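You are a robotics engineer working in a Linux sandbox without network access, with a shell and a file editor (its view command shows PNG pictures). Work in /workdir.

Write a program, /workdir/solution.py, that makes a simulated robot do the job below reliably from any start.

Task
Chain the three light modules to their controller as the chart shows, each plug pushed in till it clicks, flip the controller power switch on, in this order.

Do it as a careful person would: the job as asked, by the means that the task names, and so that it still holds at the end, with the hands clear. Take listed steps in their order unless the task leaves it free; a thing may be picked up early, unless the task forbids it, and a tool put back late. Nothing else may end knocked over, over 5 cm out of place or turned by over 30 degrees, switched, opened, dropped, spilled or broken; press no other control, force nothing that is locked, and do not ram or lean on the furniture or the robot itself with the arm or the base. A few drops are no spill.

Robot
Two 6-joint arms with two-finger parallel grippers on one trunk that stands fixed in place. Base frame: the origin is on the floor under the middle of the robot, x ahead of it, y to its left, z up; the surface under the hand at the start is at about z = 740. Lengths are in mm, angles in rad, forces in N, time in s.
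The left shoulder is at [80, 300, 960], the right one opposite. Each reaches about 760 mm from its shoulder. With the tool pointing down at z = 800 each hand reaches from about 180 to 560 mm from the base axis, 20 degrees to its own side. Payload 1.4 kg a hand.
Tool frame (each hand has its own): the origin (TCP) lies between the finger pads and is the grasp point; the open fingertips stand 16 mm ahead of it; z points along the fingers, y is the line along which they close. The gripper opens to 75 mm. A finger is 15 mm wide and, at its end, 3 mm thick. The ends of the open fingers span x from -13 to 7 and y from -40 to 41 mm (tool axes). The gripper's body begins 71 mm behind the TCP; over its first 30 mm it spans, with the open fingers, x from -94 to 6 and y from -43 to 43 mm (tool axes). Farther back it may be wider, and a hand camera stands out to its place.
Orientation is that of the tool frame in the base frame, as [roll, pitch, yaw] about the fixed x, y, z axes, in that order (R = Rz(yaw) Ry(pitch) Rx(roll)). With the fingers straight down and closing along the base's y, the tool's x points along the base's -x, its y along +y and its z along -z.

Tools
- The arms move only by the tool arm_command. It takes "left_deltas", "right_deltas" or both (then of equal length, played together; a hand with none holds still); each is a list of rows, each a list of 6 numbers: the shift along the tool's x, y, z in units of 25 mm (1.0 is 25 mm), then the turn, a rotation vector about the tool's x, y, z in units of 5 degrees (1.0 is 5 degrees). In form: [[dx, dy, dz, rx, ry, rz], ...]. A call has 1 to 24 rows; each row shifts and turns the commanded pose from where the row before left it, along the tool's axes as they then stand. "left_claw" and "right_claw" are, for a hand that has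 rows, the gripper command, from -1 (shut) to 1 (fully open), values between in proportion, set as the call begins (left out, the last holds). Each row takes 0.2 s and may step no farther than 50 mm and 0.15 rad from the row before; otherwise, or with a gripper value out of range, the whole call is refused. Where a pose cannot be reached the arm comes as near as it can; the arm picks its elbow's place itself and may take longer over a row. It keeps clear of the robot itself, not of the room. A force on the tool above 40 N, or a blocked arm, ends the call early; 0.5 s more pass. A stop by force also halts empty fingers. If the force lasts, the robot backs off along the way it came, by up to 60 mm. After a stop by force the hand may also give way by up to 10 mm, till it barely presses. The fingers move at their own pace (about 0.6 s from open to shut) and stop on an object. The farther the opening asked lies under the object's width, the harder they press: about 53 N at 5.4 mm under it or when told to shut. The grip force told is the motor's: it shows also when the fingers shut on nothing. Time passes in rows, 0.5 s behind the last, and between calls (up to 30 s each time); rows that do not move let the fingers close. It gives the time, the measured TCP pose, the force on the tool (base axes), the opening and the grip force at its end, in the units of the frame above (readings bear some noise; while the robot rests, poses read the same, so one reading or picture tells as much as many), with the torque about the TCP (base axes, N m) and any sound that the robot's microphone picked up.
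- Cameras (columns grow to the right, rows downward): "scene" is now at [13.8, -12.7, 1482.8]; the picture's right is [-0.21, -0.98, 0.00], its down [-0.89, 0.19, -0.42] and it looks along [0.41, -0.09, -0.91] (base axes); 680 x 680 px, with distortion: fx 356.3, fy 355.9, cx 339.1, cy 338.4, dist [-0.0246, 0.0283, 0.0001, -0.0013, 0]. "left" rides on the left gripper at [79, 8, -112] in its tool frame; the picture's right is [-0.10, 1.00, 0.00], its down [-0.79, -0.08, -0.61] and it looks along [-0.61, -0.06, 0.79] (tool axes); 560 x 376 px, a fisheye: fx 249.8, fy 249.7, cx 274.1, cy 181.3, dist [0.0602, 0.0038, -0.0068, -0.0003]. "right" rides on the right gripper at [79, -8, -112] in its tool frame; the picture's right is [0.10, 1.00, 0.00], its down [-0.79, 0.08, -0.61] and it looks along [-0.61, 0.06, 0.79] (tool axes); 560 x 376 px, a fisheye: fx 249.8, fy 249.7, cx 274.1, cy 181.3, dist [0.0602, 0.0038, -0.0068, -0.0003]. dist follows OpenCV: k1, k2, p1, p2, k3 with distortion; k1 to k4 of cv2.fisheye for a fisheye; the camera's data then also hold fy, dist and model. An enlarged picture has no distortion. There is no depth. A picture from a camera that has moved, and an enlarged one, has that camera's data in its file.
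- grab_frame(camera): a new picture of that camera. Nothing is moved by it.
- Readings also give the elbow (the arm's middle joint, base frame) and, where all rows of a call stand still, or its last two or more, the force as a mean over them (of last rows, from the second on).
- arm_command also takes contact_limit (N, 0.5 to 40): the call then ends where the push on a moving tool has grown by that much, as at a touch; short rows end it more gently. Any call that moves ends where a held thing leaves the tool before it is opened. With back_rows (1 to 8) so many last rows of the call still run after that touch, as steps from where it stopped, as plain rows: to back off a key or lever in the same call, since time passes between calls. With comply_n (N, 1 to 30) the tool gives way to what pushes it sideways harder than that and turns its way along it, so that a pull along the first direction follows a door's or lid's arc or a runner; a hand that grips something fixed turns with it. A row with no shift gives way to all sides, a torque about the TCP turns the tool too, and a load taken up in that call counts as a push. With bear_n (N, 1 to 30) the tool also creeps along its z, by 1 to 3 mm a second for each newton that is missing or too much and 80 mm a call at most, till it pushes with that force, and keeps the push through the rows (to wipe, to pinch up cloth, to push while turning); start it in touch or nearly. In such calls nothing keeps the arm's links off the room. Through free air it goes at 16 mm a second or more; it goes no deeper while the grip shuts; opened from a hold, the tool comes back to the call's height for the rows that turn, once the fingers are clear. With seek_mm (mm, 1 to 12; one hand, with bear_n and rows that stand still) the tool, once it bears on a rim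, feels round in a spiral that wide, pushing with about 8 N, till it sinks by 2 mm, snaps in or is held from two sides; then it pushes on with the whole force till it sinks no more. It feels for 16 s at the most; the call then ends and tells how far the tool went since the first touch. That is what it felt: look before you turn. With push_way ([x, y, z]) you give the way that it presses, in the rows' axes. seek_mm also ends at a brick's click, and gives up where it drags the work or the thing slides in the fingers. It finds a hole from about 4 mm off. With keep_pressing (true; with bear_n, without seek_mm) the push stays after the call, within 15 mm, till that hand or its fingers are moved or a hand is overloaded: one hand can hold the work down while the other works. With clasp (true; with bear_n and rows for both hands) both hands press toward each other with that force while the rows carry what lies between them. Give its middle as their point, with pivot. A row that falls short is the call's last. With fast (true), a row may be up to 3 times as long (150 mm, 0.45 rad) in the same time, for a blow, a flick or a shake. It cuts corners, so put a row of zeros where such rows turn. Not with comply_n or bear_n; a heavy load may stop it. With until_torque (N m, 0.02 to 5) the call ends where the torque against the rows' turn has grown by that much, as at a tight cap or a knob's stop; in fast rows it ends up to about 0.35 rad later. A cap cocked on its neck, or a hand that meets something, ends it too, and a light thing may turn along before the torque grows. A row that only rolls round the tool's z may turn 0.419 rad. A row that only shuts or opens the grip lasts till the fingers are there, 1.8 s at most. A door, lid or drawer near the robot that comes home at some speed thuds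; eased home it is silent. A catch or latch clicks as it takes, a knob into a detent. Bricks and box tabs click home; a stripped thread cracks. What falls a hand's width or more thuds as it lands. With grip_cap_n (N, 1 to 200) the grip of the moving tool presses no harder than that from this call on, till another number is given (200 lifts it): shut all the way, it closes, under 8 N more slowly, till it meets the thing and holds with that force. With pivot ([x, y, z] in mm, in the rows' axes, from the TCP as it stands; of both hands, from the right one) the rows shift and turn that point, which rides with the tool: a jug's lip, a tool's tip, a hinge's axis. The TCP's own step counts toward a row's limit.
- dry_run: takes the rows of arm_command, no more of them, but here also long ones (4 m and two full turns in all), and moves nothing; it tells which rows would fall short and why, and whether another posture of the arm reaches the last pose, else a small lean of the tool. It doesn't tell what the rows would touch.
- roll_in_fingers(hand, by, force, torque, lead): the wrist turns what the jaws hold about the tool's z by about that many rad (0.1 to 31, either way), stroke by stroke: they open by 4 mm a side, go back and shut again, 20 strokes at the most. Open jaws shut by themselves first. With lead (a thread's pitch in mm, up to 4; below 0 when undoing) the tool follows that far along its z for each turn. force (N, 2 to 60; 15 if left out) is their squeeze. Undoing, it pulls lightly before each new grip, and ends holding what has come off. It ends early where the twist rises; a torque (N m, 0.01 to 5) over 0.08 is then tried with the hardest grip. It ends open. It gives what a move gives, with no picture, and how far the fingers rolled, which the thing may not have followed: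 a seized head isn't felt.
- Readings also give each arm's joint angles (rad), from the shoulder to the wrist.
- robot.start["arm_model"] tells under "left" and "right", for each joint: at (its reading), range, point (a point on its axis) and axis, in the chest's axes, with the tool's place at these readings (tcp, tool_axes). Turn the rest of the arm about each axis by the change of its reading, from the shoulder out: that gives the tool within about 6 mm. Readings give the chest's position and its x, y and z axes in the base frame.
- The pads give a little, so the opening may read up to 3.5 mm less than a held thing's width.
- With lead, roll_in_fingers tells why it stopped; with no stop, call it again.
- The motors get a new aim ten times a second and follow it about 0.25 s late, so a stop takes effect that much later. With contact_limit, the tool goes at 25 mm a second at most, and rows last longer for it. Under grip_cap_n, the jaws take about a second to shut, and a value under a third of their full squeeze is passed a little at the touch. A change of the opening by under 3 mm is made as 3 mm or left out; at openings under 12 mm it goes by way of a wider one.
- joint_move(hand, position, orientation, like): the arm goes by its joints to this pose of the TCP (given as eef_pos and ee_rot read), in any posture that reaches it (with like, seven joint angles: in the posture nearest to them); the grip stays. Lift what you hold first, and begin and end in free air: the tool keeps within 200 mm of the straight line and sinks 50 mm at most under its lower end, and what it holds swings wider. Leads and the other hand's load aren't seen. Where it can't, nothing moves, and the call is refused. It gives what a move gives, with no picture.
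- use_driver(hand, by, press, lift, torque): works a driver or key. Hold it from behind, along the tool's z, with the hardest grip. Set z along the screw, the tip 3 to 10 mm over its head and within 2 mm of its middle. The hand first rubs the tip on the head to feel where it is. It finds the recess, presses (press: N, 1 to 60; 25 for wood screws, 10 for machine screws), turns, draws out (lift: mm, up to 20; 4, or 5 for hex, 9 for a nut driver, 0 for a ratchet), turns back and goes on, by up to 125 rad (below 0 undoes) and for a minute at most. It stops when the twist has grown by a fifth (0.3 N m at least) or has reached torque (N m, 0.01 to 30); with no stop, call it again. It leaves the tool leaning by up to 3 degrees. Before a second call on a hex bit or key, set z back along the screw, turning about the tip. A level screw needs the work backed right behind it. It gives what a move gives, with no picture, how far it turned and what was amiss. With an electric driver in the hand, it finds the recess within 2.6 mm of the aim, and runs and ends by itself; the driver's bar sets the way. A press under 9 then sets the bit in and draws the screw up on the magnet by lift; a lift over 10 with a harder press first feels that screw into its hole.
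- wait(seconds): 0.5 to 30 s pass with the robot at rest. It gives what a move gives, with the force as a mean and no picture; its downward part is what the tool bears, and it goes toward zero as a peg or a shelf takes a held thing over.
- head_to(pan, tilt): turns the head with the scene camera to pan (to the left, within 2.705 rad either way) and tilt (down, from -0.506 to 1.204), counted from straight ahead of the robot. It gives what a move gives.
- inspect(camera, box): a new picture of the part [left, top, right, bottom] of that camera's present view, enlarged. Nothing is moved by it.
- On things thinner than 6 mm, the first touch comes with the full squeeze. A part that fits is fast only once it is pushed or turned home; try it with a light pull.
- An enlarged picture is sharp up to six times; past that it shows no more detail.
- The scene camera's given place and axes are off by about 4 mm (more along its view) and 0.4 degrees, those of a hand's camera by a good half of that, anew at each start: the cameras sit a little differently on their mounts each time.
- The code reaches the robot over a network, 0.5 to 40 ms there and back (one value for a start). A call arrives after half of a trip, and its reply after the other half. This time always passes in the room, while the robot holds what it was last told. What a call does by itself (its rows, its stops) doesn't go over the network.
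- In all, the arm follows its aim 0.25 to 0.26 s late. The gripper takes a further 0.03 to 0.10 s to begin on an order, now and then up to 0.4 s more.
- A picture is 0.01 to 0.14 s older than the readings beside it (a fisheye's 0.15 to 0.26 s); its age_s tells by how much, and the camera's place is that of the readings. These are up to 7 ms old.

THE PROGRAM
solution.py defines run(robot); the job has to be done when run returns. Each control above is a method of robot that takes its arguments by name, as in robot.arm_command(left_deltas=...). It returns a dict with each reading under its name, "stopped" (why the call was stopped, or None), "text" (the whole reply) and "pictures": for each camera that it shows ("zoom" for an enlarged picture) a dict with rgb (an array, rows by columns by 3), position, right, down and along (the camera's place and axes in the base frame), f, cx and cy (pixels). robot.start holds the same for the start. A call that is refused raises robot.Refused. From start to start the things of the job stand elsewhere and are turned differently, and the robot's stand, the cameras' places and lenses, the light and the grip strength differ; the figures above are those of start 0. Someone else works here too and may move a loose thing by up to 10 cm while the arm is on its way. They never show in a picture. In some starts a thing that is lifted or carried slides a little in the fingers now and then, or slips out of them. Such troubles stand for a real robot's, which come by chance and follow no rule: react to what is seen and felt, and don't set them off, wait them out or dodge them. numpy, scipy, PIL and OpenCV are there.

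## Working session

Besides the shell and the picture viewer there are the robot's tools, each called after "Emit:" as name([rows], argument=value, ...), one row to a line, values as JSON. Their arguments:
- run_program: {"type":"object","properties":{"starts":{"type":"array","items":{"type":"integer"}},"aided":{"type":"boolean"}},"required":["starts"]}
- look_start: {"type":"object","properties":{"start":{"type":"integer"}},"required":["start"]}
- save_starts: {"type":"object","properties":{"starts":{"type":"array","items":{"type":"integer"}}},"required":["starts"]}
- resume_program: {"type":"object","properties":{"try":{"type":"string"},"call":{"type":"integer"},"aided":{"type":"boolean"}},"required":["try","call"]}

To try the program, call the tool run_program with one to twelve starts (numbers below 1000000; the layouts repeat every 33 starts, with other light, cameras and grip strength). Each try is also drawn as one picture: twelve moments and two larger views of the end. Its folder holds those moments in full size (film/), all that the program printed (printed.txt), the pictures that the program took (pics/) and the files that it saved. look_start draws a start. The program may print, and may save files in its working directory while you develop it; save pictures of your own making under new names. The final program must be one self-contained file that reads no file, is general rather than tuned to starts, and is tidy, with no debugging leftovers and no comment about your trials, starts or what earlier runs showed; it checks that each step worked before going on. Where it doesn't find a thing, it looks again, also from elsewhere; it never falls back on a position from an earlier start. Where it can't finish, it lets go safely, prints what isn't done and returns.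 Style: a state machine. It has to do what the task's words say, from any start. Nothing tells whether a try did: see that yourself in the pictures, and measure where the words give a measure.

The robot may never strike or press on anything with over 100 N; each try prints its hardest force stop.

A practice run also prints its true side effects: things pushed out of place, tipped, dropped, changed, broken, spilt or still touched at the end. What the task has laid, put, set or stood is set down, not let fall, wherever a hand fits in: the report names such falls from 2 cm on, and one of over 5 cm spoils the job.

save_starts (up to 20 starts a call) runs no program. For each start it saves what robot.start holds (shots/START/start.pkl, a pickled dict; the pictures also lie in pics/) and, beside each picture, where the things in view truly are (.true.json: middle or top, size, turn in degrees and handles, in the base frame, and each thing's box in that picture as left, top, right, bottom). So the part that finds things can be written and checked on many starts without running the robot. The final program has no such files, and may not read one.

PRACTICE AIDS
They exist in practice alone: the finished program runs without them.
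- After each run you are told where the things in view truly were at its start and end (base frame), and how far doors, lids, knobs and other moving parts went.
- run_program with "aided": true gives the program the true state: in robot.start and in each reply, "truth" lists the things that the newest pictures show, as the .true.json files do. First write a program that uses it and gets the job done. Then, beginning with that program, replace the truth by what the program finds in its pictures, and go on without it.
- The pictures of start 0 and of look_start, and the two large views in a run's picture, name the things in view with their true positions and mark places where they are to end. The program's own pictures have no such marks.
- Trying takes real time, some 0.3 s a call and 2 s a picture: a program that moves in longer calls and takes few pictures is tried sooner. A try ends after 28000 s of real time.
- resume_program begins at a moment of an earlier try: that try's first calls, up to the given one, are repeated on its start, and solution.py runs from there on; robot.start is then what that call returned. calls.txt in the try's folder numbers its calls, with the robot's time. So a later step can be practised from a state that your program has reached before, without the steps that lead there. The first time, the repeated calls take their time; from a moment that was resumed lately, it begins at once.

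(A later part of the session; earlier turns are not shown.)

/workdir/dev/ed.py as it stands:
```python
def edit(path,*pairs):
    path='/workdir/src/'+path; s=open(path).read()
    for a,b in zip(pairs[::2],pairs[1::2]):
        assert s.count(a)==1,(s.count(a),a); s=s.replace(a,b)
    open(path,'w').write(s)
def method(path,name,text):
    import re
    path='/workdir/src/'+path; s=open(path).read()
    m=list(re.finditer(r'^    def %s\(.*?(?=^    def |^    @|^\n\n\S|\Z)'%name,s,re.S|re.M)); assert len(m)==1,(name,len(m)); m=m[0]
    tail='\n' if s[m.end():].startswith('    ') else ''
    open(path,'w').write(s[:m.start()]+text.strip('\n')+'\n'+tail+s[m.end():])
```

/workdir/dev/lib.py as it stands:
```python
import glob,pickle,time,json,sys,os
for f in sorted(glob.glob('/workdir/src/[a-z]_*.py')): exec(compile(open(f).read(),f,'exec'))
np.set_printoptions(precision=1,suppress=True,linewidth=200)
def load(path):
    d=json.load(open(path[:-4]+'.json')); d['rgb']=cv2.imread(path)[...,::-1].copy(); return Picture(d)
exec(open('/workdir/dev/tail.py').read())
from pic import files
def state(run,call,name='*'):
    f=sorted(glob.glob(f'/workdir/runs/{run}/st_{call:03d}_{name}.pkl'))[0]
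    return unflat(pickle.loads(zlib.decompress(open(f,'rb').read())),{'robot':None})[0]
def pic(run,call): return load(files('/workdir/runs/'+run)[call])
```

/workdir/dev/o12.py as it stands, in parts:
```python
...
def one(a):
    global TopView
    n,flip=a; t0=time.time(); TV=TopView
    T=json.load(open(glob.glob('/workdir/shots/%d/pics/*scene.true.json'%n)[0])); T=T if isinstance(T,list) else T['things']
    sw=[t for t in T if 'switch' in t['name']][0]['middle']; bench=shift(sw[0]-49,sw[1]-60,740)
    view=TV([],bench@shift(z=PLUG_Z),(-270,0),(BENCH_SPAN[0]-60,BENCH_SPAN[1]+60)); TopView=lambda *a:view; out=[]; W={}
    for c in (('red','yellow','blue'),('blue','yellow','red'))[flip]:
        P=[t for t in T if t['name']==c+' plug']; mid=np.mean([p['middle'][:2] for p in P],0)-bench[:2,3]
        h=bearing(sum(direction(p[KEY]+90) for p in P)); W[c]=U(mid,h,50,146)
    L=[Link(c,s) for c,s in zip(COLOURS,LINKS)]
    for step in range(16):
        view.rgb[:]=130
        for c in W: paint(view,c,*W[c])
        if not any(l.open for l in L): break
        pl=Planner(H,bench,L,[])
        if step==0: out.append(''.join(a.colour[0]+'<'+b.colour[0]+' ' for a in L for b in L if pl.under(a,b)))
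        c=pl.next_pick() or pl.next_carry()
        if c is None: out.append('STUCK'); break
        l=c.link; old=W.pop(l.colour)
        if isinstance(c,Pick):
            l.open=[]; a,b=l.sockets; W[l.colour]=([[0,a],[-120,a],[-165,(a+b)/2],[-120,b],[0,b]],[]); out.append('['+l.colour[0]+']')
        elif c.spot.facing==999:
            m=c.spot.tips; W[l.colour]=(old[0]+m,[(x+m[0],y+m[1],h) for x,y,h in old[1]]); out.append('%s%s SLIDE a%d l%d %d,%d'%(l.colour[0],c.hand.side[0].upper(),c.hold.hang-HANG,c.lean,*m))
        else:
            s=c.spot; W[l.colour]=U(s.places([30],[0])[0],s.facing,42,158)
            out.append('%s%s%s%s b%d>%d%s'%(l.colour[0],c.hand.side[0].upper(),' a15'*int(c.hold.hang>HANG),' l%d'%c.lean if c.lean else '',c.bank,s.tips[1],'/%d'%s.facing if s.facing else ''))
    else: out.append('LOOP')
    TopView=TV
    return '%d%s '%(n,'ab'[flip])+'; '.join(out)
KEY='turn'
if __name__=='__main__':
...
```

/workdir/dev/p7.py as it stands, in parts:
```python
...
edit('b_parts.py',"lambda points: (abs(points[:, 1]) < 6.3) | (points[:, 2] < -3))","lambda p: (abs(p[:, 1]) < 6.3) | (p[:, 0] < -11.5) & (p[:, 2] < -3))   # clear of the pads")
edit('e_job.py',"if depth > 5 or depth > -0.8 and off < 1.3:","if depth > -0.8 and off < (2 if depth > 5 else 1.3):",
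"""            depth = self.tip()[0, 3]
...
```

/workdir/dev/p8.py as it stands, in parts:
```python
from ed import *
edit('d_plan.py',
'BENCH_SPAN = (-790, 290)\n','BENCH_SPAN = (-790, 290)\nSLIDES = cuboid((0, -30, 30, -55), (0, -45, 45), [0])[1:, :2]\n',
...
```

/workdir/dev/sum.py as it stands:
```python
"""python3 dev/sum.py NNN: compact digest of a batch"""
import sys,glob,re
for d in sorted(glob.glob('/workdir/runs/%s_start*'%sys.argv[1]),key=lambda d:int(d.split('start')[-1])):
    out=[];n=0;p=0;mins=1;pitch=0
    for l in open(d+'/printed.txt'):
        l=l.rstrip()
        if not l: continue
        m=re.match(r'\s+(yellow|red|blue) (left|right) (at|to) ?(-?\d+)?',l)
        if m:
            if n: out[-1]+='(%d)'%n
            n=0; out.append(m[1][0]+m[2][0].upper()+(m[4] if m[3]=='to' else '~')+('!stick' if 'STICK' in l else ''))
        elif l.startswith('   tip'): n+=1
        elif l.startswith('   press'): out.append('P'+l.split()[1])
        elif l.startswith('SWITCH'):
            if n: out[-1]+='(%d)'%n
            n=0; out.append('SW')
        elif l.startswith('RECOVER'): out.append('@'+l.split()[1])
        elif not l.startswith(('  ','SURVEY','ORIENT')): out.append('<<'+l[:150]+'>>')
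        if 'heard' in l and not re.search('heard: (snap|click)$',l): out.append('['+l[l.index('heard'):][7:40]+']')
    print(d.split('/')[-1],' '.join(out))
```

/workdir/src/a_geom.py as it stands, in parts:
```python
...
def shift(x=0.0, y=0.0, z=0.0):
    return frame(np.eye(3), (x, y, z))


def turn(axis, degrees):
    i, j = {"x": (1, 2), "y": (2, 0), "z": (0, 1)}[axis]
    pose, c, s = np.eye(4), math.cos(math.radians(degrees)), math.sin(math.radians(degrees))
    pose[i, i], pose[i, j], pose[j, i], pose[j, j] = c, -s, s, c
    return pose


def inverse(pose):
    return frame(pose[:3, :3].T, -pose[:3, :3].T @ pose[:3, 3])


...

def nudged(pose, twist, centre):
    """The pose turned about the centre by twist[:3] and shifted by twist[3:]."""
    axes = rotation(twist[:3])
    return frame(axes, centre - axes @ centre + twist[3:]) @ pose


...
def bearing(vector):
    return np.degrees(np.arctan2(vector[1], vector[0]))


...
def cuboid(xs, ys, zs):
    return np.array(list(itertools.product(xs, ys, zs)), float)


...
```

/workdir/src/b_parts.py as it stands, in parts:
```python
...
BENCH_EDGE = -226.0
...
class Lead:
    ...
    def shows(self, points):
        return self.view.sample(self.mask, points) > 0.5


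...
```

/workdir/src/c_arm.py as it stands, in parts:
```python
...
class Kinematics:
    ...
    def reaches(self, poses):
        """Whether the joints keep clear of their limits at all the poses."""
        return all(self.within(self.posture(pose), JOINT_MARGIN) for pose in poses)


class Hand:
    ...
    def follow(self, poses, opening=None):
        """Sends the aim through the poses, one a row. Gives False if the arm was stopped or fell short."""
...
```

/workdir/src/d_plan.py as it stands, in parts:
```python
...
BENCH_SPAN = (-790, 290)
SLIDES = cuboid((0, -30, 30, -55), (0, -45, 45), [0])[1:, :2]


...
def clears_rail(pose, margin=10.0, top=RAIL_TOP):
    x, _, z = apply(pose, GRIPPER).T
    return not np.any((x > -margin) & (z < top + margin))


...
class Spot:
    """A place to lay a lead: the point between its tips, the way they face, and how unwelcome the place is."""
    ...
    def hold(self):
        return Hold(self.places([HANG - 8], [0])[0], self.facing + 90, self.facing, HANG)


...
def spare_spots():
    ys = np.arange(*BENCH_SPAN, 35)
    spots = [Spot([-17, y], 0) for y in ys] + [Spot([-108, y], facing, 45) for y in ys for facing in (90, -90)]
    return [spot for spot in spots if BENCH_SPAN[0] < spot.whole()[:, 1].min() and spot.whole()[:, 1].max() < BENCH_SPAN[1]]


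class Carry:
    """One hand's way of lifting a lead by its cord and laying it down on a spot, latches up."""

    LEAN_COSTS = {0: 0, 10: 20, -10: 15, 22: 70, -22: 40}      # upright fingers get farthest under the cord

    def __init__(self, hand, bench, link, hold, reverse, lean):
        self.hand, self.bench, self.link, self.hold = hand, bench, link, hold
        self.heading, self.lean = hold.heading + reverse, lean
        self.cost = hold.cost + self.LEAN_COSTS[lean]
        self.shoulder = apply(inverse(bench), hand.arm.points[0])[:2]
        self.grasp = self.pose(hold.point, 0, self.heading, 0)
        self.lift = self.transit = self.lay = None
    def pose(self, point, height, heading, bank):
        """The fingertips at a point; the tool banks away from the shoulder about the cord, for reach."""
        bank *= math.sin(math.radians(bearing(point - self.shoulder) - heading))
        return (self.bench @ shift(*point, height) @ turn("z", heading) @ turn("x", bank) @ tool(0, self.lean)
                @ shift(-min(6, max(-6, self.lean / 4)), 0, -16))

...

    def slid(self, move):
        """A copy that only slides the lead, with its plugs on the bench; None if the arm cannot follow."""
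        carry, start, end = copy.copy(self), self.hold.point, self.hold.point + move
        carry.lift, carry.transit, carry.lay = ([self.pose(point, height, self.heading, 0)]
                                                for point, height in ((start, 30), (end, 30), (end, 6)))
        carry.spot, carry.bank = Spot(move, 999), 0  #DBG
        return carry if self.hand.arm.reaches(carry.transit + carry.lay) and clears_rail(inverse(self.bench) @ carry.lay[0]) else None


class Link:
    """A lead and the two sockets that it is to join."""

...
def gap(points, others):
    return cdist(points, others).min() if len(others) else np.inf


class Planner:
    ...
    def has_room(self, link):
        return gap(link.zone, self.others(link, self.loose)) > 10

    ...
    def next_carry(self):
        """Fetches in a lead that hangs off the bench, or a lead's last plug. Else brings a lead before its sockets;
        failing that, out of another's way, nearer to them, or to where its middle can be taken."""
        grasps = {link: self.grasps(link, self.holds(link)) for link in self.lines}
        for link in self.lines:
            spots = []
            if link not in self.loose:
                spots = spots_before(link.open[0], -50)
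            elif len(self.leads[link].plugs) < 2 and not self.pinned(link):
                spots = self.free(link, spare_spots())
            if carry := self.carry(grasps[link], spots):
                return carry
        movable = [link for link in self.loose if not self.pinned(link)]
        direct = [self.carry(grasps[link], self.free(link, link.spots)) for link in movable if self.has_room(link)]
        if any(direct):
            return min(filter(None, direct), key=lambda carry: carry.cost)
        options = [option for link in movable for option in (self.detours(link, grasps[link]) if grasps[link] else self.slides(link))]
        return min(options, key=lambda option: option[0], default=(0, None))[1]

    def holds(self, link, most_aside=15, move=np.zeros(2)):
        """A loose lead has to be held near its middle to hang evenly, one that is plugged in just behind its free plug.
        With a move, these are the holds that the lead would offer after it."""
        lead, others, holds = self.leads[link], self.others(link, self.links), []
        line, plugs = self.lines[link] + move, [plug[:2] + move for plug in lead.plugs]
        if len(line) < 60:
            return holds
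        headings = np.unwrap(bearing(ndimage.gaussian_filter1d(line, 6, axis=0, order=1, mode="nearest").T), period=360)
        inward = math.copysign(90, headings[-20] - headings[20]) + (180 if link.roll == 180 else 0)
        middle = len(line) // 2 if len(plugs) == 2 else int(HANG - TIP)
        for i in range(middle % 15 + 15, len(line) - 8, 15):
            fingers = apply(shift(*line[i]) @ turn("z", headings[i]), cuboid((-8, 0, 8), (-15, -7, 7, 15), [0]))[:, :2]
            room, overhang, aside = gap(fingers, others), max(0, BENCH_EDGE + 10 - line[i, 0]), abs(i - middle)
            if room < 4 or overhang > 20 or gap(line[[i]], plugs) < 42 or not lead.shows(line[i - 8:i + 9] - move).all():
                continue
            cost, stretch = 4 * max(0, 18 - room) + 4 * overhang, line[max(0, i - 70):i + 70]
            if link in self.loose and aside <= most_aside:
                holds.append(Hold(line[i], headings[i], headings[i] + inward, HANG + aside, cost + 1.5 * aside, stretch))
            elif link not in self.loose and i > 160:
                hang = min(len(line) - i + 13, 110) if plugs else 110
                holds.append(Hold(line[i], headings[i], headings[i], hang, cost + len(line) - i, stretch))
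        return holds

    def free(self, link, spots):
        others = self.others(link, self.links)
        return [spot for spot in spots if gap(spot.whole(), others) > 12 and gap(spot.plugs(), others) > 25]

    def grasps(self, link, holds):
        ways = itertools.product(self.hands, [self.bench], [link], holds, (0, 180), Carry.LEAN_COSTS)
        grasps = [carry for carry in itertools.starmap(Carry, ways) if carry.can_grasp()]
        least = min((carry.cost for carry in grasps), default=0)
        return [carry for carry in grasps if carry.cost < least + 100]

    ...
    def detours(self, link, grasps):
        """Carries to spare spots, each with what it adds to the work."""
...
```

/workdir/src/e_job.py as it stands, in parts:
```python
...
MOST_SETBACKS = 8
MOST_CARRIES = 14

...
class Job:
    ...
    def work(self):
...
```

```bash
cd /workdir/dev; export OMP_NUM_THREADS=1; sed -i "s/\['middle'\]/['centre']/g; s/KEY='turn'/KEY='yaw'/" o12.py; time timeout 570 python3 o12.py 0 2>&1 | tail -40
```

```text
0a ; rR a15 b25>-720; yR b25>-57/30; [y]; bR a15 l10 b25>-260; [b]; rR b25>-460; [r]
1a ; bR b0>-685; rL l10 b60>-460/-15; [r]; yL l22 b0>-57; [y]; bR b25>-260; [b]
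2a y<b ; rR b25>-545; bR a15 l10 b25>-125; [r]; yR b0>-335; bR b25>-210; [b]; yR b45>-57; [y]
3a ; rR a15 l10 b25>-650; yR SLIDE a60 l0 -30,45; yL a15 l22 b25>-57; [y]; bR b25>-260; [b]; rR b0>-460; [r]
4a ; yR SLIDE a45 l0 0,45; yR a15 l10 b25>-615; bR SLIDE a60 l10 -30,0; bR a15 l22 b0>-260; [b]; STUCK
5a ; rR a15 l10 b25>-720; bR b45>-55; rR b25>-460; [r]; bL b25>85; yR SLIDE a60 l-10 -30,0; yR a15 l22 b25>-82/30; [y]; bL b60>-260/-15; [b]
6a y<b ; bL a15 l10 b25>155; yR b25>-615; bL b45>-260; [b]; STUCK
7a ; yL l10 b45>190; bR a15 l22 b0>-260; [b]; rL SLIDE a75 l0 -30,0; rR a15 l22 b25>-460; [r]; yL b25>-57; [y]
8a ; yR l10 b25>-685; bR b25>-260; [b]; rL a15 l22 b25>-90; rR b25>-460; [r]; yR a15 b60>-57; [y]
9a r<y ; yR b25>-615; rL a15 l22 b25>-230; yR l-10 b45>-57/15; [y]; rR b25>-580; bR SLIDE a90 l10 -30,0; STUCK
10a r<y ; yL l10 b25>155; bR a15 l22 b0>-260; [b]; rR a15 b25>-460; [r]; yL b25>-57; [y]
11a r<y ; yR b25>-685; rR a15 l-10 b45>-230; yR a15 b45>-57; [y]; rR l-10 b25>-650; bR SLIDE a60 l10 0,45; STUCK
12a ; rR b25>-650; yR a15 l10 b25>-57/30; [y]; bR l10 b25>-260; [b]; rR b0>-460; [r]
13a y<b r<y ; bR SLIDE a60 l0 30,-45; yR b25>-685; bR b25>-260; [b]; rR SLIDE a60 l0 0,45; rR a15 l22 b25>-460; [r]; yR a15 b45>-57; [y]
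14a ; yR b25>-720; bR a15 l22 b0>-260; [b]; rL l22 b60>-435/-30; [r]; yR b25>-57/30; [y]
15a y<b ; rR a15 l22 b0>-650; bR SLIDE a45 l-22 30,-45; yR b25>-57/30; [y]; bR a15 l10 b25>-260; [b]; rR b25>-460; [r]
16a y<b ; bL a15 l10 b45>85; yR l22 b0>-615; bL b45>-260; [b]; STUCK
17a y<b ; rR b25>-650; bR a15 l10 b25>-510; yR b25>-57/30; [y]; bR b25>-260; [b]; rR b0>-460; [r]
18a ; rR a15 l10 b25>-650; yR a15 b25>-57/30; [y]; bR l10 b25>-260; [b]; rR b0>-460; [r]
19a ; rR b25>-720; yR b25>-57/30; [y]; bR SLIDE a60 l10 -30,0; bR a15 l10 b25>-260; [b]; rR b25>-460; [r]
20a ; yL l10 b45>190; bR b25>-260; [b]; rR l22 b45>-460; [r]; yL b25>-57; [y]
21a y<b ; rR b25>-650; bR l10 b25>-510; yR a15 l10 b25>-57/30; [y]; bR b25>-260; [b]; rR b25>-460; [r]
22a ; yR b25>-615; bR b25>-260; [b]; rL l22 b60>-435/-30; [r]; yR l-10 b45>-57/15; [y]
23a ; rL b0>85; yL a15 l22 b45>-57; [y]; bR SLIDE a90 l0 -30,45; STUCK
24a ; rR a15 l22 b45>-720; yR a15 l22 b25>-57/30; [y]; bR SLIDE a45 l10 -30,0; bR a15 l10 b25>-260; [b]; rR b25>-460; [r]
25a y<b ; rR b25>-650; bL l-22 b25>85; rR b0>-460; [r]; yR b25>-57/30; [y]; bL b60>-235; [b]
26a r<y ; yL l10 b45>155; bR a15 l10 b25>-260; [b]; rR a15 l10 b25>-460; [r]; yL b25>-57; [y]
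27a ; rR b25>-720; bR b60>-90; rR b25>-460; [r]; bR b45>-580; yR SLIDE a60 l-10 -30,45; yR a15 l22 b25>-720; bR b25>-260; [b]; yR b25>-57/30; [y]
28a r<y ; yR b25>-650; bR b25>-260; [b]; rR a15 b25>-460; [r]; yR a15 b60>-57; [y]
29a ; yR b25>-650; bR a15 l10 b25>-260; [b]; rL l22 b25>-125; rR b25>-460; [r]; yR a15 b60>-57; [y]
30a ; yR a15 l10 b25>-57/30; [y]; bR a15 l22 b0>-260; [b]; rR a15 b25>-460; [r]
31a y<b ; rR a15 l-22 b25>-615; bR l10 b25>-475; yR l10 b25>-57/30; [y]; bR b25>-260; [b]; rR b25>-460; [r]
32a y<b ; bR a15 b60>-755/-90; rL a15 l22 b25>-90; rR b25>-460; [r]; yR l10 b25>-57/30; [y]; bR l10 b25>-260; [b]
real	0m59.386s
user	1m49.067s
sys	0m7.151s
```

```bash
cd /workdir/dev; cat > o13.py <<'E'
import glob,re,collections,sys
R=collections.defaultdict(list)
for f in sorted(g for a in sys.argv[1:] for g in glob.glob('/workdir/runs/%s*/printed.txt'%a)):
    L=open(f).read().split('\n')
    for i,l in enumerate(L):
        m=re.search(r' at \[.*hang (\d+) lean (-?\d+) bank (\d+)',l)
        if m and int(m[1])>150:
            ops=[]
            for k in L[i+1:]:
                if not k.startswith('   cord'): break
                ops.append(re.search(r'op([\d.]+)',k)[1])
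            R[int(m[2])].append('/'.join(ops[::2] if len(ops)==3 else ops))
for k in sorted(R): print(k,len(R[k]),' '.join(R[k]))
E
python3 o13.py 026 027 029 031
```

```text
0 17 2.7/2.7 2.9/2.6 2.6/2.6 3.2/3.2 2.9/2.9 2.4/2.2 2.9/2.7 3.2/3.2 2.7/2.7 2.7/2.7 2.4/2.4 3.3/3.3 2.4/2.2 2.7/2.5 1.9/1.9 2.2/2.2 2.6/2.6
10 7 2.9/2.7 3.0/3.0 2.7/2.7 3.0/3.0 3.3/3.3 3.4/3.2 3.2/3.2
12 47 2.9/2.9 2.8/2.7 3.1/3.1 3.1/3.1 3.0/1.6 3.0/3.0 13.8/2.0 3.1/3.1 2.8/2.8 10.8/11.2 3.1/3.1 2.9/2.9 3.1/3.1 2.3/2.0 3.1/2.7 3.1/3.1 2.9/2.8 2.8/3.0 0.0/0.0 2.2 3.0/3.0 0.0/0.0 0.0/0.0 0.0/0.0 0.0/0.0 3.1/2.4 2.9/2.9 3.1/2.6 0.0/0.0 0.0/0.0 2.9/2.9 3.1/3.0 3.0/2.3 3.0/2.6 2.9/2.9 3.0/3.0 2.8/2.3 3.0/3.0 3.2/3.2 2.8/2.3 2.5/2.5 3.1/2.8 2.8/2.8 3.4/2.5 0.0/0.0/0.0/0.0/2.6/2.6/2.6 2.4/2.1 3.1/3.0
22 5 2.4/2.4 2.2/1.8 2.4/2.2 1.9/1.5 2.2/1.9
24 8 2.4/2.2 2.4/1.9 2.2/2.2 2.0/2.0 2.0/1.8 2.0/2.0 2.0/2.0 2.1/1.8
36 12 2.4/2.2 2.0/1.8 2.0/1.8 2.3/2.3 1.1/0.6 0.8/0.0 0.0/0.0/1.5/1.2/1.2 1.5/0.9 2.3/2.2 2.2/1.5 1.3/1.1 2.2/1.9
```

```bash
cd /workdir/dev; export OMP_NUM_THREADS=1; cat > p9.py <<'E'
from ed import *
edit('a_geom.py','''def nudged(''','''def apply_flat(pose, points):
    return np.asarray(points, float)[..., :2] @ pose[:2, :2].T + pose[:2, 3]


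def nudged(''')
edit('d_plan.py',
'SLIDES = cuboid((0, -30, 30, -55), (0, -45, 45), [0])[1:, :2]\n','SLIDES = cuboid((0, -20, 20), (0, -40, 40), (0, -20, 20, -40, 40))[1:]     # shift in x and y, and turn in degrees\n',
'{0: 0, 10: 20, -10: 15, 22: 70, -22: 40}','{0: 0, 10: 15, -10: 15, 22: 55, -22: 40}',
'def holds(self, link, most_aside=15, move=np.zeros(2)):','def holds(self, link, most_aside=15, move=np.eye(4)):',
'line, plugs = self.lines[link] + move, [plug[:2] + move for plug in lead.plugs]','line, plugs = apply_flat(move, self.lines[link]), [apply_flat(move, plug) for plug in lead.plugs]',
'lead.shows(line[i - 8:i + 9] - move)','lead.shows(self.lines[link][i - 8:i + 9])',
'''        options = [option for link in movable for option in (self.detours(link, grasps[link]) if grasps[link] else self.slides(link))]
''','''        options = [detour for link in movable for detour in self.detours(link, grasps[link])]
        if all(price > 150 for price, _ in options):
            options += [slide for link in movable for slide in self.slides(link, grasps[link])]
''')
method('d_plan.py','slid','''
    def slid(self, move):
        """A copy that only slides the lead, with its plugs on the bench; None if the arm cannot follow."""
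        carry, start, end = copy.copy(self), self.hold.point, apply_flat(move, self.hold.point)
        heading = self.heading + bearing(move[:, 0])
        carry.lift = [self.pose(start, 25, self.heading, 0)]
        carry.transit, carry.lay = ([self.pose(end, height, heading, 0)] for height in (25, 6))
        carry.spot, carry.bank = Spot(end - start, 999 + round(bearing(move[:, 0]))), 0; carry.move = move  #DBG
        reached = self.hand.arm.reaches(carry.transit + carry.lay)
        return carry if reached and clears_rail(inverse(self.bench) @ carry.lay[0]) else None
''')
method('d_plan.py','slides','''
    def slides(self, link, grasps):
        """Slides after which the lead is easier to carry, each with what it adds to the work."""
        def price(ways):
            carry = self.carry(ways, spots)
            return carry.cost if carry else self.NO_WAY

        lead, others = self.leads[link], self.others(link, self.links)
        spots = self.free(link, link.spots) if self.has_room(link) else []
        spots = spots or self.free(link, spare_spots())[::3]
        handles, before = sorted(self.grasps(link, self.holds(link, 120)), key=lambda carry: carry.cost), price(grasps)
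        for x, y, degrees in SLIDES if handles else []:
            pivot = shift(*np.mean(lead.plugs, 0)[:2])
            move = shift(x, y) @ pivot @ turn("z", degrees) @ inverse(pivot)
            plugs, line = apply_flat(move, lead.plugs), apply_flat(move, self.lines[link])
            if gap(plugs, others) < 25 or plugs[:, 0].max() > -28 or line[:, 0].max() > -10:
                continue
            slide = next(filter(None, (carry.slid(move) for carry in handles)), None)
            after = price(self.grasps(link, self.holds(link, move=move))) if slide else self.NO_WAY
            risk = 0.3 * max(0, BENCH_EDGE + 60 - plugs[:, 0].min()) ** 2 + 3 * max(0, 10 - gap(line, others))
            if after < before - 40:
                yield 100 + after + 0.3 * slide.cost + 0.4 * math.hypot(x, y, degrees) + risk, slide
''')
E
python3 p9.py; python3 - <<'E'
s=open('o12.py').read()
s=s.replace("c.spot.facing==999","c.spot.facing>900").replace("W[l.colour]=(old[0]+m,[(x+m[0],y+m[1],h) for x,y,h in old[1]])","W[l.colour]=(apply_flat(c.move,old[0]),[(*apply_flat(c.move,p),p[2]+c.spot.facing-999) for p in old[1]])").replace("SLIDE a%d l%d %d,%d'","SLIDE a%d l%d %d,%d t%d'").replace("c.lean,*m))","c.lean,*m,c.spot.facing-999))").replace("'; '.join(out)","'; '.join(out)+' T%d'%(time.time()-t0)")
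open('o12.py','w').write(s)
E
time timeout 570 python3 o12.py 0 2>&1 | tail -40 | sed 's/ b[0-9]*>/>/g'
```

```text
0a ; rR a15>-720; yR>-57/30; [y]; bR a15 l10>-260; [b]; rR>-460; [r] T3
1a ; bR>-685; rL l10>-460/-15; [r]; yL l22>-57; [y]; bR>-260; [b] T2
2a y<b ; rR>-545; bR a15 l10>-125; [r]; yR>-335; bR>-210; [b]; yR>-57; [y] T4
3a ; rR a15 l10>-650; bR l22>-20; rR>-460; [r]; bL>120; yR SLIDE a60 l0 -79,24 t-40; yR>-57/30; [y]; bL l10>-260; [b] T6
4a ; yR SLIDE a45 l0 -44,9 t-20; yR>-615; rL SLIDE a15 l-22 -70,-77 t-40; rR>-265; yR a15>-57; [y]; rR>-650; bR SLIDE a60 l10 -61,-10 t20; bR>-260; [b]; rR>-460; [r] T10
5a ; rR a15 l10>-720; bR>-55; rR>-460; [r]; bL>85; yR SLIDE a60 l-10 -81,18 t-40; yR>-57/30; [y]; bL>-260/-15; [b] T5
6a y<b ; bL a15 l10>155; yR>-615; bL>-260; [b]; rL SLIDE a45 l10 -70,-33 t-40; rR l10>-460; [r]; yR>-57/15; [y] T5
7a ; yL l10>190; bR a15 l22>-260; [b]; rL SLIDE a75 l0 -68,30 t-40; rR>-460; [r]; yL>-57; [y] T4
8a ; yR l10>-685; bR>-260; [b]; rL a15 l22>-90; rR>-460; [r]; yR a15>-57; [y] T4
9a r<y ; yR>-615; rL a15 l22>-230; yR l-10>-57/15; [y]; rR>-580; bR SLIDE a90 l10 -80,-66 t40; bR>-260; [b]; rR>-460; [r] T5
10a r<y ; yL l10>155; bR a15 l22>-260; [b]; rR a15>-460; [r]; yL>-57; [y] T2
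11a r<y ; yR>-685; rR a15 l-10>-230; yR a15>-57; [y]; rR l-10>-650; bR SLIDE a30 l22 -93,-15 t40; bR>-260; [b]; rR>-460; [r] T6
12a ; rR>-650; yR a15 l10>-57/30; [y]; bR l10>-260; [b]; rR>-460; [r] T3
13a y<b r<y ; bR SLIDE a45 l0 -25,-39 t20; yR>-685; bR>-260; [b]; rR SLIDE a60 l0 -74,37 t-40; rR>-460; [r]; yR a15>-57; [y] T5
14a ; yR>-720; bR a15 l22>-260; [b]; rL l22>-435/-30; [r]; yR>-57/30; [y] T3
15a y<b ; rR a15 l22>-650; bR SLIDE a60 l0 -61,-24 t40; yR>-57/30; [y]; bR>-260; [b]; rR>-460; [r] T4
16a y<b ; bL a15 l10>85; yR l22>-615; bL>-260; [b]; rR SLIDE a60 l0 -82,52 t-40; rR>-460; [r]; yR>-57/15; [y] T4
17a y<b ; rR>-650; bR a15 l10>-510; yR>-57/30; [y]; bR>-260; [b]; rR>-460; [r] T3
18a ; rR a15 l10>-650; yR a15>-57/30; [y]; bR l10>-260; [b]; rR>-460; [r] T3
19a ; rR>-720; yR>-57/30; [y]; bR SLIDE a30 l22 -68,-3 t20; bR>-260; [b]; rR>-460; [r] T4
20a ; yL l10>190; bR>-260; [b]; rR l22>-460; [r]; yL>-57; [y] T3
21a y<b ; rR>-650; bR l10>-510; yR a15 l10>-57/30; [y]; bR>-260; [b]; rR>-460; [r] T4
22a ; yR>-615; bR>-260; [b]; rL l22>-435/-30; [r]; yR l-10>-57/15; [y] T3
23a ; rL>85; yL a15 l22>-57; [y]; bR SLIDE a90 l0 -60,-65 t40; bR l10>-260; [b]; rL>-435/-15; [r] T3
24a ; rR a15 l22>-720; yR a15 l22>-57/30; [y]; bR SLIDE a45 l10 -70,-4 t40; bR l10>-260; [b]; rR>-460; [r] T4
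25a y<b ; rR>-650; bL l-22>85; rR>-460; [r]; yR>-57/30; [y]; bL l10>-260; [b] T4
26a r<y ; yL l10>155; bR a15 l10>-260; [b]; rR a15 l10>-460; [r]; yL>-57; [y] T2
27a ; rR>-720; bR>-90; rR>-460; [r]; bR>-580; yR SLIDE a60 l-10 -82,13 t-40; yR>-57/30; [y]; bR>-260; [b] T5
28a r<y ; yR>-650; bR>-260; [b]; rR a15>-460; [r]; yR a15>-57; [y] T2
29a ; yR>-650; bR a15 l10>-260; [b]; rL l22>-125; rR>-460; [r]; yR a15>-57; [y] T4
30a ; yR a15 l10>-57/30; [y]; bR a15 l22>-260; [b]; rR a15>-460; [r] T1
31a y<b ; rR a15 l-22>-615; bR l10>-475; yR l10>-57/30; [y]; bR>-260; [b]; rR>-460; [r] T3
32a y<b ; bR a15>-755/-90; rL a15 l22>-90; rR>-460; [r]; yR l10>-57/30; [y]; bR l10>-260; [b] T3
real	1m11.515s
user	2m12.476s
sys	0m7.664s
```

```bash
cd /workdir/dev; export OMP_NUM_THREADS=1; python3 - <<'E'
from ed import *
edit('d_plan.py','''        options = [detour for link in movable for detour in self.detours(link, grasps[link])]
        if all(price > 150 for price, _ in options):
            options += [slide for link in movable for slide in self.slides(link, grasps[link])]
''','''        options = [option for link in movable for way in (self.detours, self.slides) for option in way(link, grasps[link])]
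''','''        spots = self.free(link, link.spots) if self.has_room(link) else []
        spots = spots or self.free(link, spare_spots())[::3]
''','''        own = self.free(link, link.spots) if self.has_room(link) else []
        spots = own or self.free(link, spare_spots())[::3]
''','yield 100 + after + 0.3 * slide.cost + 0.4 * math.hypot(x, y, degrees) + risk, slide','yield (0 if own else 150) + 0.5 * after + 0.2 * (slide.cost + math.hypot(x, y, degrees)) + risk, slide')
edit('e_job.py','MOST_CARRIES = 14','MOST_CARRIES = 20')
E
time timeout 570 python3 o12.py 01 2>&1 | sed 's/ b[0-9]*>/>/g' > /tmp/o12.txt; grep -c . /tmp/o12.txt; grep 'STUCK\|LOOP\|Error' /tmp/o12.txt; grep '^[0-9]*a ' /tmp/o12.txt | grep SLIDE; awk -F';' '{print NF-4}' /tmp/o12.txt | sort -n | uniq -c; cd ..; ./mk
```

```text
66
3a ; rR a15 l10>-650; yR SLIDE a60 l0 -79,24 t-40; yR>-57/30; [y]; bR>-260; [b]; rR>-460; [r] T5
4a ; yR SLIDE a45 l0 -44,9 t-20; yR>-615; bR SLIDE a60 l10 -61,-10 t20; bR>-260; [b]; rL SLIDE a15 l-22 -70,-77 t-40; rR>-460; [r]; yR a15>-57; [y] T10
5a ; rR a15 l10>-720; yR SLIDE a60 l-10 -81,18 t-40; yR>-57/30; [y]; bR>-260; [b]; rR>-460; [r] T7
6a y<b ; bL a15 l10>155; yR>-615; bL>-260; [b]; rL SLIDE a45 l10 -70,-33 t-40; rR l10>-460; [r]; yR>-57/15; [y] T8
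7a ; yL l10>190; bR a15 l22>-260; [b]; rL SLIDE a75 l0 -68,30 t-40; rR>-460; [r]; yL>-57; [y] T6
9a r<y ; yR>-615; bR SLIDE a90 l10 -80,-66 t40; bR>-260; [b]; rR a15 l22>-460; [r]; yR l-10>-57/15; [y] T5
11a r<y ; yR>-685; bR SLIDE a30 l22 -93,-15 t40; bR>-260; [b]; rR>-460; [r]; yR a15>-57; [y] T7
13a y<b r<y ; bR SLIDE a45 l0 -25,-39 t20; yR>-685; bR>-260; [b]; rR SLIDE a60 l0 -74,37 t-40; rR>-460; [r]; yR a15>-57; [y] T6
15a y<b ; rR a15 l22>-650; bR SLIDE a60 l0 -61,-24 t40; yR>-57/30; [y]; bR>-260; [b]; rR>-460; [r] T5
16a y<b ; bL a15 l10>85; yR l22>-615; bL>-260; [b]; rR SLIDE a60 l0 -82,52 t-40; rR>-460; [r]; yR>-57/15; [y] T6
19a ; rR>-720; yR>-57/30; [y]; bR SLIDE a30 l22 -68,-3 t20; bR>-260; [b]; rR>-460; [r] T5
23a ; rL>85; yL a15 l22>-57; [y]; bR SLIDE a90 l0 -60,-65 t40; bR l10>-260; [b]; rL>-435/-15; [r] T5
24a ; rR a15 l22>-720; yR a15 l22>-57/30; [y]; bR SLIDE a45 l10 -70,-4 t40; bR l10>-260; [b]; rR>-460; [r] T6
27a ; rR>-720; yR SLIDE a60 l-10 -82,13 t-40; yR>-57/30; [y]; bR>-260; [b]; rR>-460; [r] T6
      3 3
     23 4
     34 5
      4 6
      2 7
1418 solution.py
real	3m4.983s
user	5m48.121s
sys	0m15.240s
```

Emit:
run_program(starts=[138,103,112,108,110,114])

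```text
start 138: the program ran to its end; ended at 596 s after 428 calls; force stops 0; side effects: none; picture: runs/033_start138/film.png
truly, at the start (base frame, mm): yellow patch lead middle [397.0, -29.0, 745.0]; yellow plug middle [361.0, 70.0, 747.0], turned -10.0 degrees; yellow plug middle [461.0, 57.0, 747.0], turned -9.0 degrees; blue patch lead middle [401.0, -131.0, 743.0]; blue plug middle [432.0, -231.0, 747.0], turned 169.0 degrees; blue plug middle [333.0, -215.0, 747.0], turned 167.0 degrees; red patch lead middle [423.0, 189.0, 743.0]; red plug middle [330.0, 240.0, 747.0], turned 33.0 degrees; red plug middle [413.0, 295.0, 747.0], turned 33.0 degrees; controller power switch middle [555.0, 270.0, 819.0], turned to -7.0 degrees (shut -7.0, open 7.0)
truly, at the end (base frame, mm): yellow patch lead middle [400.0, 154.0, 763.0]; yellow plug middle [492.0, 210.0, 776.0], turned -90.0 degrees; yellow plug middle [491.0, 95.0, 776.0], turned -90.0 degrees; blue patch lead middle [400.0, -48.0, 767.0]; blue plug middle [492.0, 5.0, 776.0], turned -90.0 degrees; blue plug middle [492.0, -105.0, 775.0], turned -90.0 degrees; red patch lead middle [401.0, -251.0, 760.0]; red plug middle [492.0, -195.0, 776.0], turned -90.0 degrees; red plug middle [492.0, -305.0, 776.0], turned -90.0 degrees; controller power switch middle [555.0, 270.0, 819.0], turned to 7.0 degrees (shut -7.0, open 7.0)
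truly, parts that move: controller power switch turns from -7 (shut) to 7 (open) degrees: -7 at the start, -7 to 7 on the way, 7 at the end

start 103: the program ran to its end; ended at 553 s after 398 calls; force stops 0; side effects: none; picture: runs/033_start103/film.png
truly, at the start (base frame, mm): yellow patch lead middle [413.0, -222.0, 743.0]; yellow plug middle [340.0, -145.0, 747.0], turned 14.0 degrees; yellow plug middle [437.0, -119.0, 747.0], turned 16.0 degrees; blue patch lead middle [450.0, -324.0, 743.0]; blue plug middle [468.0, -428.0, 747.0], turned 162.0 degrees; blue plug middle [373.0, -398.0, 747.0], turned 162.0 degrees; red patch lead middle [430.0, 52.0, 743.0]; red plug middle [333.0, 96.0, 747.0], turned 37.0 degrees; red plug middle [413.0, 157.0, 747.0], turned 37.0 degrees; controller power switch middle [555.0, 120.0, 819.0], turned to -7.0 degrees (shut -7.0, open 7.0); wiring chart middle [818.0, -250.0, 873.0], turned -77.0 degrees
truly, at the end (base frame, mm): yellow patch lead middle [401.0, 2.0, 761.0]; yellow plug middle [492.0, 60.0, 776.0], turned -90.0 degrees; yellow plug middle [492.0, -55.0, 776.0], turned -90.0 degrees; blue patch lead middle [401.0, -200.0, 761.0]; blue plug middle [492.0, -145.0, 776.0], turned -90.0 degrees; blue plug middle [492.0, -255.0, 776.0], turned -90.0 degrees; red patch lead middle [401.0, -402.0, 758.0]; red plug middle [491.0, -345.0, 775.0], turned -90.0 degrees; red plug middle [492.0, -455.0, 776.0], turned -89.0 degrees; controller power switch middle [555.0, 120.0, 819.0], turned to 7.0 degrees (shut -7.0, open 7.0)
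truly, parts that move: controller power switch turns from -7 (shut) to 7 (open) degrees: -7 at the start, -7 to 7 on the way, 7 at the end

start 112: the program ran to its end; ended at 219 s after 197 calls; force stops 0; side effects: none; picture: runs/033_start112/film.png
truly, at the start (base frame, mm): yellow patch lead middle [329.0, -143.0, 744.0]; yellow plug middle [353.0, -39.0, 747.0], turned -36.0 degrees; yellow plug middle [403.0, -87.0, 747.0], turned -21.0 degrees; blue patch lead middle [358.0, -229.0, 744.0]; blue plug middle [417.0, -321.0, 747.0], turned -175.0 degrees; blue plug middle [315.0, -322.0, 747.0], turned -173.0 degrees; red patch lead middle [413.0, 2.0, 749.0]; red plug middle [364.0, 47.0, 747.0], turned 16.0 degrees; red plug middle [460.0, 74.0, 747.0], turned 16.0 degrees; controller power switch middle [555.0, 170.0, 819.0], turned to -7.0 degrees (shut -7.0, open 7.0)
truly, at the end (base frame, mm): yellow patch lead middle [401.0, 54.0, 762.0]; yellow plug middle [492.0, 110.0, 776.0], turned -91.0 degrees; yellow plug middle [492.0, -5.0, 776.0], turned -90.0 degrees; blue patch lead middle [387.0, -231.0, 746.0]; blue plug middle [420.0, -300.0, 748.0], turned 42.0 degrees; blue plug middle [354.0, -315.0, 747.0], turned -38.0 degrees; red patch lead middle [320.0, -492.0, 749.0]; red plug middle [363.0, -439.0, 747.0], turned -65.0 degrees; red plug middle [387.0, -527.0, 747.0], turned -59.0 degrees; controller power switch middle [555.0, 170.0, 819.0], turned to -7.0 degrees (shut -7.0, open 7.0)
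truly, parts that move: controller power switch turns from -7 (shut) to 7 (open) degrees: -7 at the start, -7 to -7 on the way, -7 at the end

start 108: the program ran to its end; ended at 512 s after 386 calls; force stops 0; side effects: none; picture: runs/033_start108/film.png
truly, at the start (base frame, mm): yellow patch lead middle [380.0, -85.0, 743.0]; yellow plug middle [318.0, 2.0, 747.0], turned 8.0 degrees; yellow plug middle [417.0, 15.0, 747.0], turned 8.0 degrees; blue patch lead middle [458.0, -218.0, 743.0]; blue plug middle [464.0, -327.0, 747.0], turned 152.0 degrees; blue plug middle [376.0, -280.0, 747.0], turned 152.0 degrees; red patch lead middle [419.0, 76.0, 743.0]; red plug middle [376.0, 155.0, 747.0], turned 8.0 degrees; red plug middle [475.0, 170.0, 747.0], turned 8.0 degrees; controller power switch middle [555.0, 220.0, 819.0], turned to -7.0 degrees (shut -7.0, open 7.0)
truly, at the end (base frame, mm): yellow patch lead middle [401.0, 103.0, 761.0]; yellow plug middle [492.0, 160.0, 775.0], turned -90.0 degrees; yellow plug middle [492.0, 45.0, 776.0], turned -90.0 degrees; blue patch lead middle [401.0, -106.0, 761.0]; blue plug middle [492.0, -45.0, 776.0], turned -90.0 degrees; blue plug middle [492.0, -155.0, 776.0], turned -90.0 degrees; red patch lead middle [408.0, -282.0, 762.0]; red plug middle [492.0, -245.0, 776.0], turned -90.0 degrees; red plug middle [492.0, -355.0, 776.0], turned -90.0 degrees; controller power switch middle [555.0, 220.0, 819.0], turned to 7.0 degrees (shut -7.0, open 7.0)
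truly, parts that move: controller power switch turns from -7 (shut) to 7 (open) degrees: -7 at the start, -7 to 7 on the way, 7 at the end

start 110: the program ran to its end; ended at 456 s after 342 calls; force stops 1, the hardest at 40 N; side effects: none; picture: runs/033_start110/film.png
truly, at the start (base frame, mm): yellow patch lead middle [370.0, -114.0, 743.0]; yellow plug middle [333.0, -15.0, 747.0], turned -7.0 degrees; yellow plug middle [432.0, -27.0, 747.0], turned -7.0 degrees; blue patch lead middle [437.0, -258.0, 743.0]; blue plug middle [448.0, -364.0, 747.0], turned 158.0 degrees; blue plug middle [355.0, -325.0, 747.0], turned 158.0 degrees; red patch lead middle [381.0, 39.0, 743.0]; red plug middle [323.0, 132.0, 747.0], turned -1.0 degrees; red plug middle [423.0, 131.0, 747.0], turned -1.0 degrees; controller power switch middle [555.0, 170.0, 819.0], turned to -7.0 degrees (shut -7.0, open 7.0)
truly, at the end (base frame, mm): yellow patch lead middle [400.0, 52.0, 764.0]; yellow plug middle [492.0, 110.0, 776.0], turned -90.0 degrees; yellow plug middle [492.0, -5.0, 776.0], turned -90.0 degrees; blue patch lead middle [400.0, -151.0, 761.0]; blue plug middle [491.0, -95.0, 776.0], turned -90.0 degrees; blue plug middle [492.0, -205.0, 776.0], turned -90.0 degrees; red patch lead middle [401.0, -358.0, 760.0]; red plug middle [492.0, -295.0, 776.0], turned -90.0 degrees; red plug middle [492.0, -405.0, 775.0], turned -90.0 degrees; controller power switch middle [555.0, 170.0, 819.0], turned to 7.0 degrees (shut -7.0, open 7.0)
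truly, parts that move: controller power switch turns from -7 (shut) to 7 (open) degrees: -7 at the start, -7 to 7 on the way, 7 at the end

start 114: the program ran to its end; ended at 350 s after 310 calls; force stops 0; side effects: wj blue lead a on the floor; wj blue lead b on the floor; picture: runs/033_start114/film.png
truly, at the start (base frame, mm): yellow patch lead middle [369.0, -181.0, 744.0]; yellow plug middle [337.0, -80.0, 747.0], turned -10.0 degrees; yellow plug middle [436.0, -98.0, 747.0], turned -11.0 degrees; blue patch lead middle [392.0, -266.0, 744.0]; blue plug middle [427.0, -366.0, 747.0], turned 172.0 degrees; blue plug middle [328.0, -352.0, 747.0], turned 171.0 degrees; red patch lead middle [441.0, 15.0, 743.0]; red plug middle [379.0, 101.0, 747.0], turned 8.0 degrees; red plug middle [478.0, 115.0, 747.0], turned 8.0 degrees; controller power switch middle [555.0, 170.0, 819.0], turned to -7.0 degrees (shut -7.0, open 7.0); wiring chart middle [811.0, -122.0, 873.0], turned -88.0 degrees
truly, at the end (base frame, mm): yellow patch lead middle [401.0, 53.0, 763.0]; yellow plug middle [492.0, 110.0, 776.0], turned -91.0 degrees; yellow plug middle [492.0, -5.0, 776.0], turned -90.0 degrees; blue patch lead middle [125.0, -356.0, 3.0]; blue plug middle [221.0, -305.0, 7.0], turned -93.0 degrees; blue plug middle [214.0, -423.0, 7.0], turned -99.0 degrees; red patch lead middle [400.0, -352.0, 762.0]; red plug middle [491.0, -295.0, 776.0], turned -89.0 degrees; red plug middle [492.0, -405.0, 776.0], turned -89.0 degrees; controller power switch middle [555.0, 170.0, 819.0], turned to -7.0 degrees (shut -7.0, open 7.0)
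truly, parts that move: controller power switch turns from -7 (shut) to 7 (open) degrees: -7 at the start, -7 to -7 on the way, -7 at the end
```

```bash
cd /workdir; python3 dev/sum.py 033
```

```text
033_start103 yR~ yR~ bR~ bR~ bR-205(6) bR-315(6) rL~ rR~ rR-515(6) rR-405(6) yR~ yR-115(6) yL0(6) SW P10
033_start108 yR~ rR~ yR~ yL-115(6) yL0(6) bR~ bR~ bR-205(7) bR-315(6) rR~ rR-405(6) rR-515(7) SW P10
033_start110 rR~ yR~ yR-115(6) yL0(7) bR~ bR~ bR-205(6) bR-315(7) rR-405(6) rR-515(6) SW P10
033_start112 rR~ yR~ yR-115(6) yL0 <<survey: no lead can be taken as they lie>> @141 <<survey: no lead can be taken as they lie>> @149 <<survey: no lead can be taken as they lie>> @157 <<survey: no lead can be taken as they lie>> @165 <<survey: no lead can be taken as they lie>> @173 <<survey: no lead can be taken as they lie>> @181 <<survey: no lead can be taken as they lie>> @189 <<survey: no lead can be taken as they lie>> @197 <<Not done: 2 of the blue lead's plugs.>> <<Not done: 2 of the red lead's plugs.>> <<Not done: the controller is not switched on.>>
033_start114 rR~ yR~ yR~ [thud, thud] yR-115(6) yL0(8) rR~ rR-515(6) rR-405 <<survey: no lead can be taken as they lie>> @254 <<survey: no lead can be taken as they lie>> @262 <<survey: no lead can be taken as they lie>> @270 <<survey: no lead can be taken as they lie>> @278 <<survey: no lead can be taken as they lie>> @286 <<survey: no lead can be taken as they lie>> @294 <<survey: no lead can be taken as they lie>> @302 <<survey: no lead can be taken as they lie>> @310 <<Not done: 2 of the blue lead's plugs.>> <<Not done: the controller is not switched on.>>
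033_start138 yR~ rL~ rR~ rR-405(6) rR-515(6) bR~ bR~ bR-315 <<pick: the plug does not lie latch up>> @201 yR~ yL-115(6) yL0(7) bR~ bL-205(5) bR-315(8) SW P10
```

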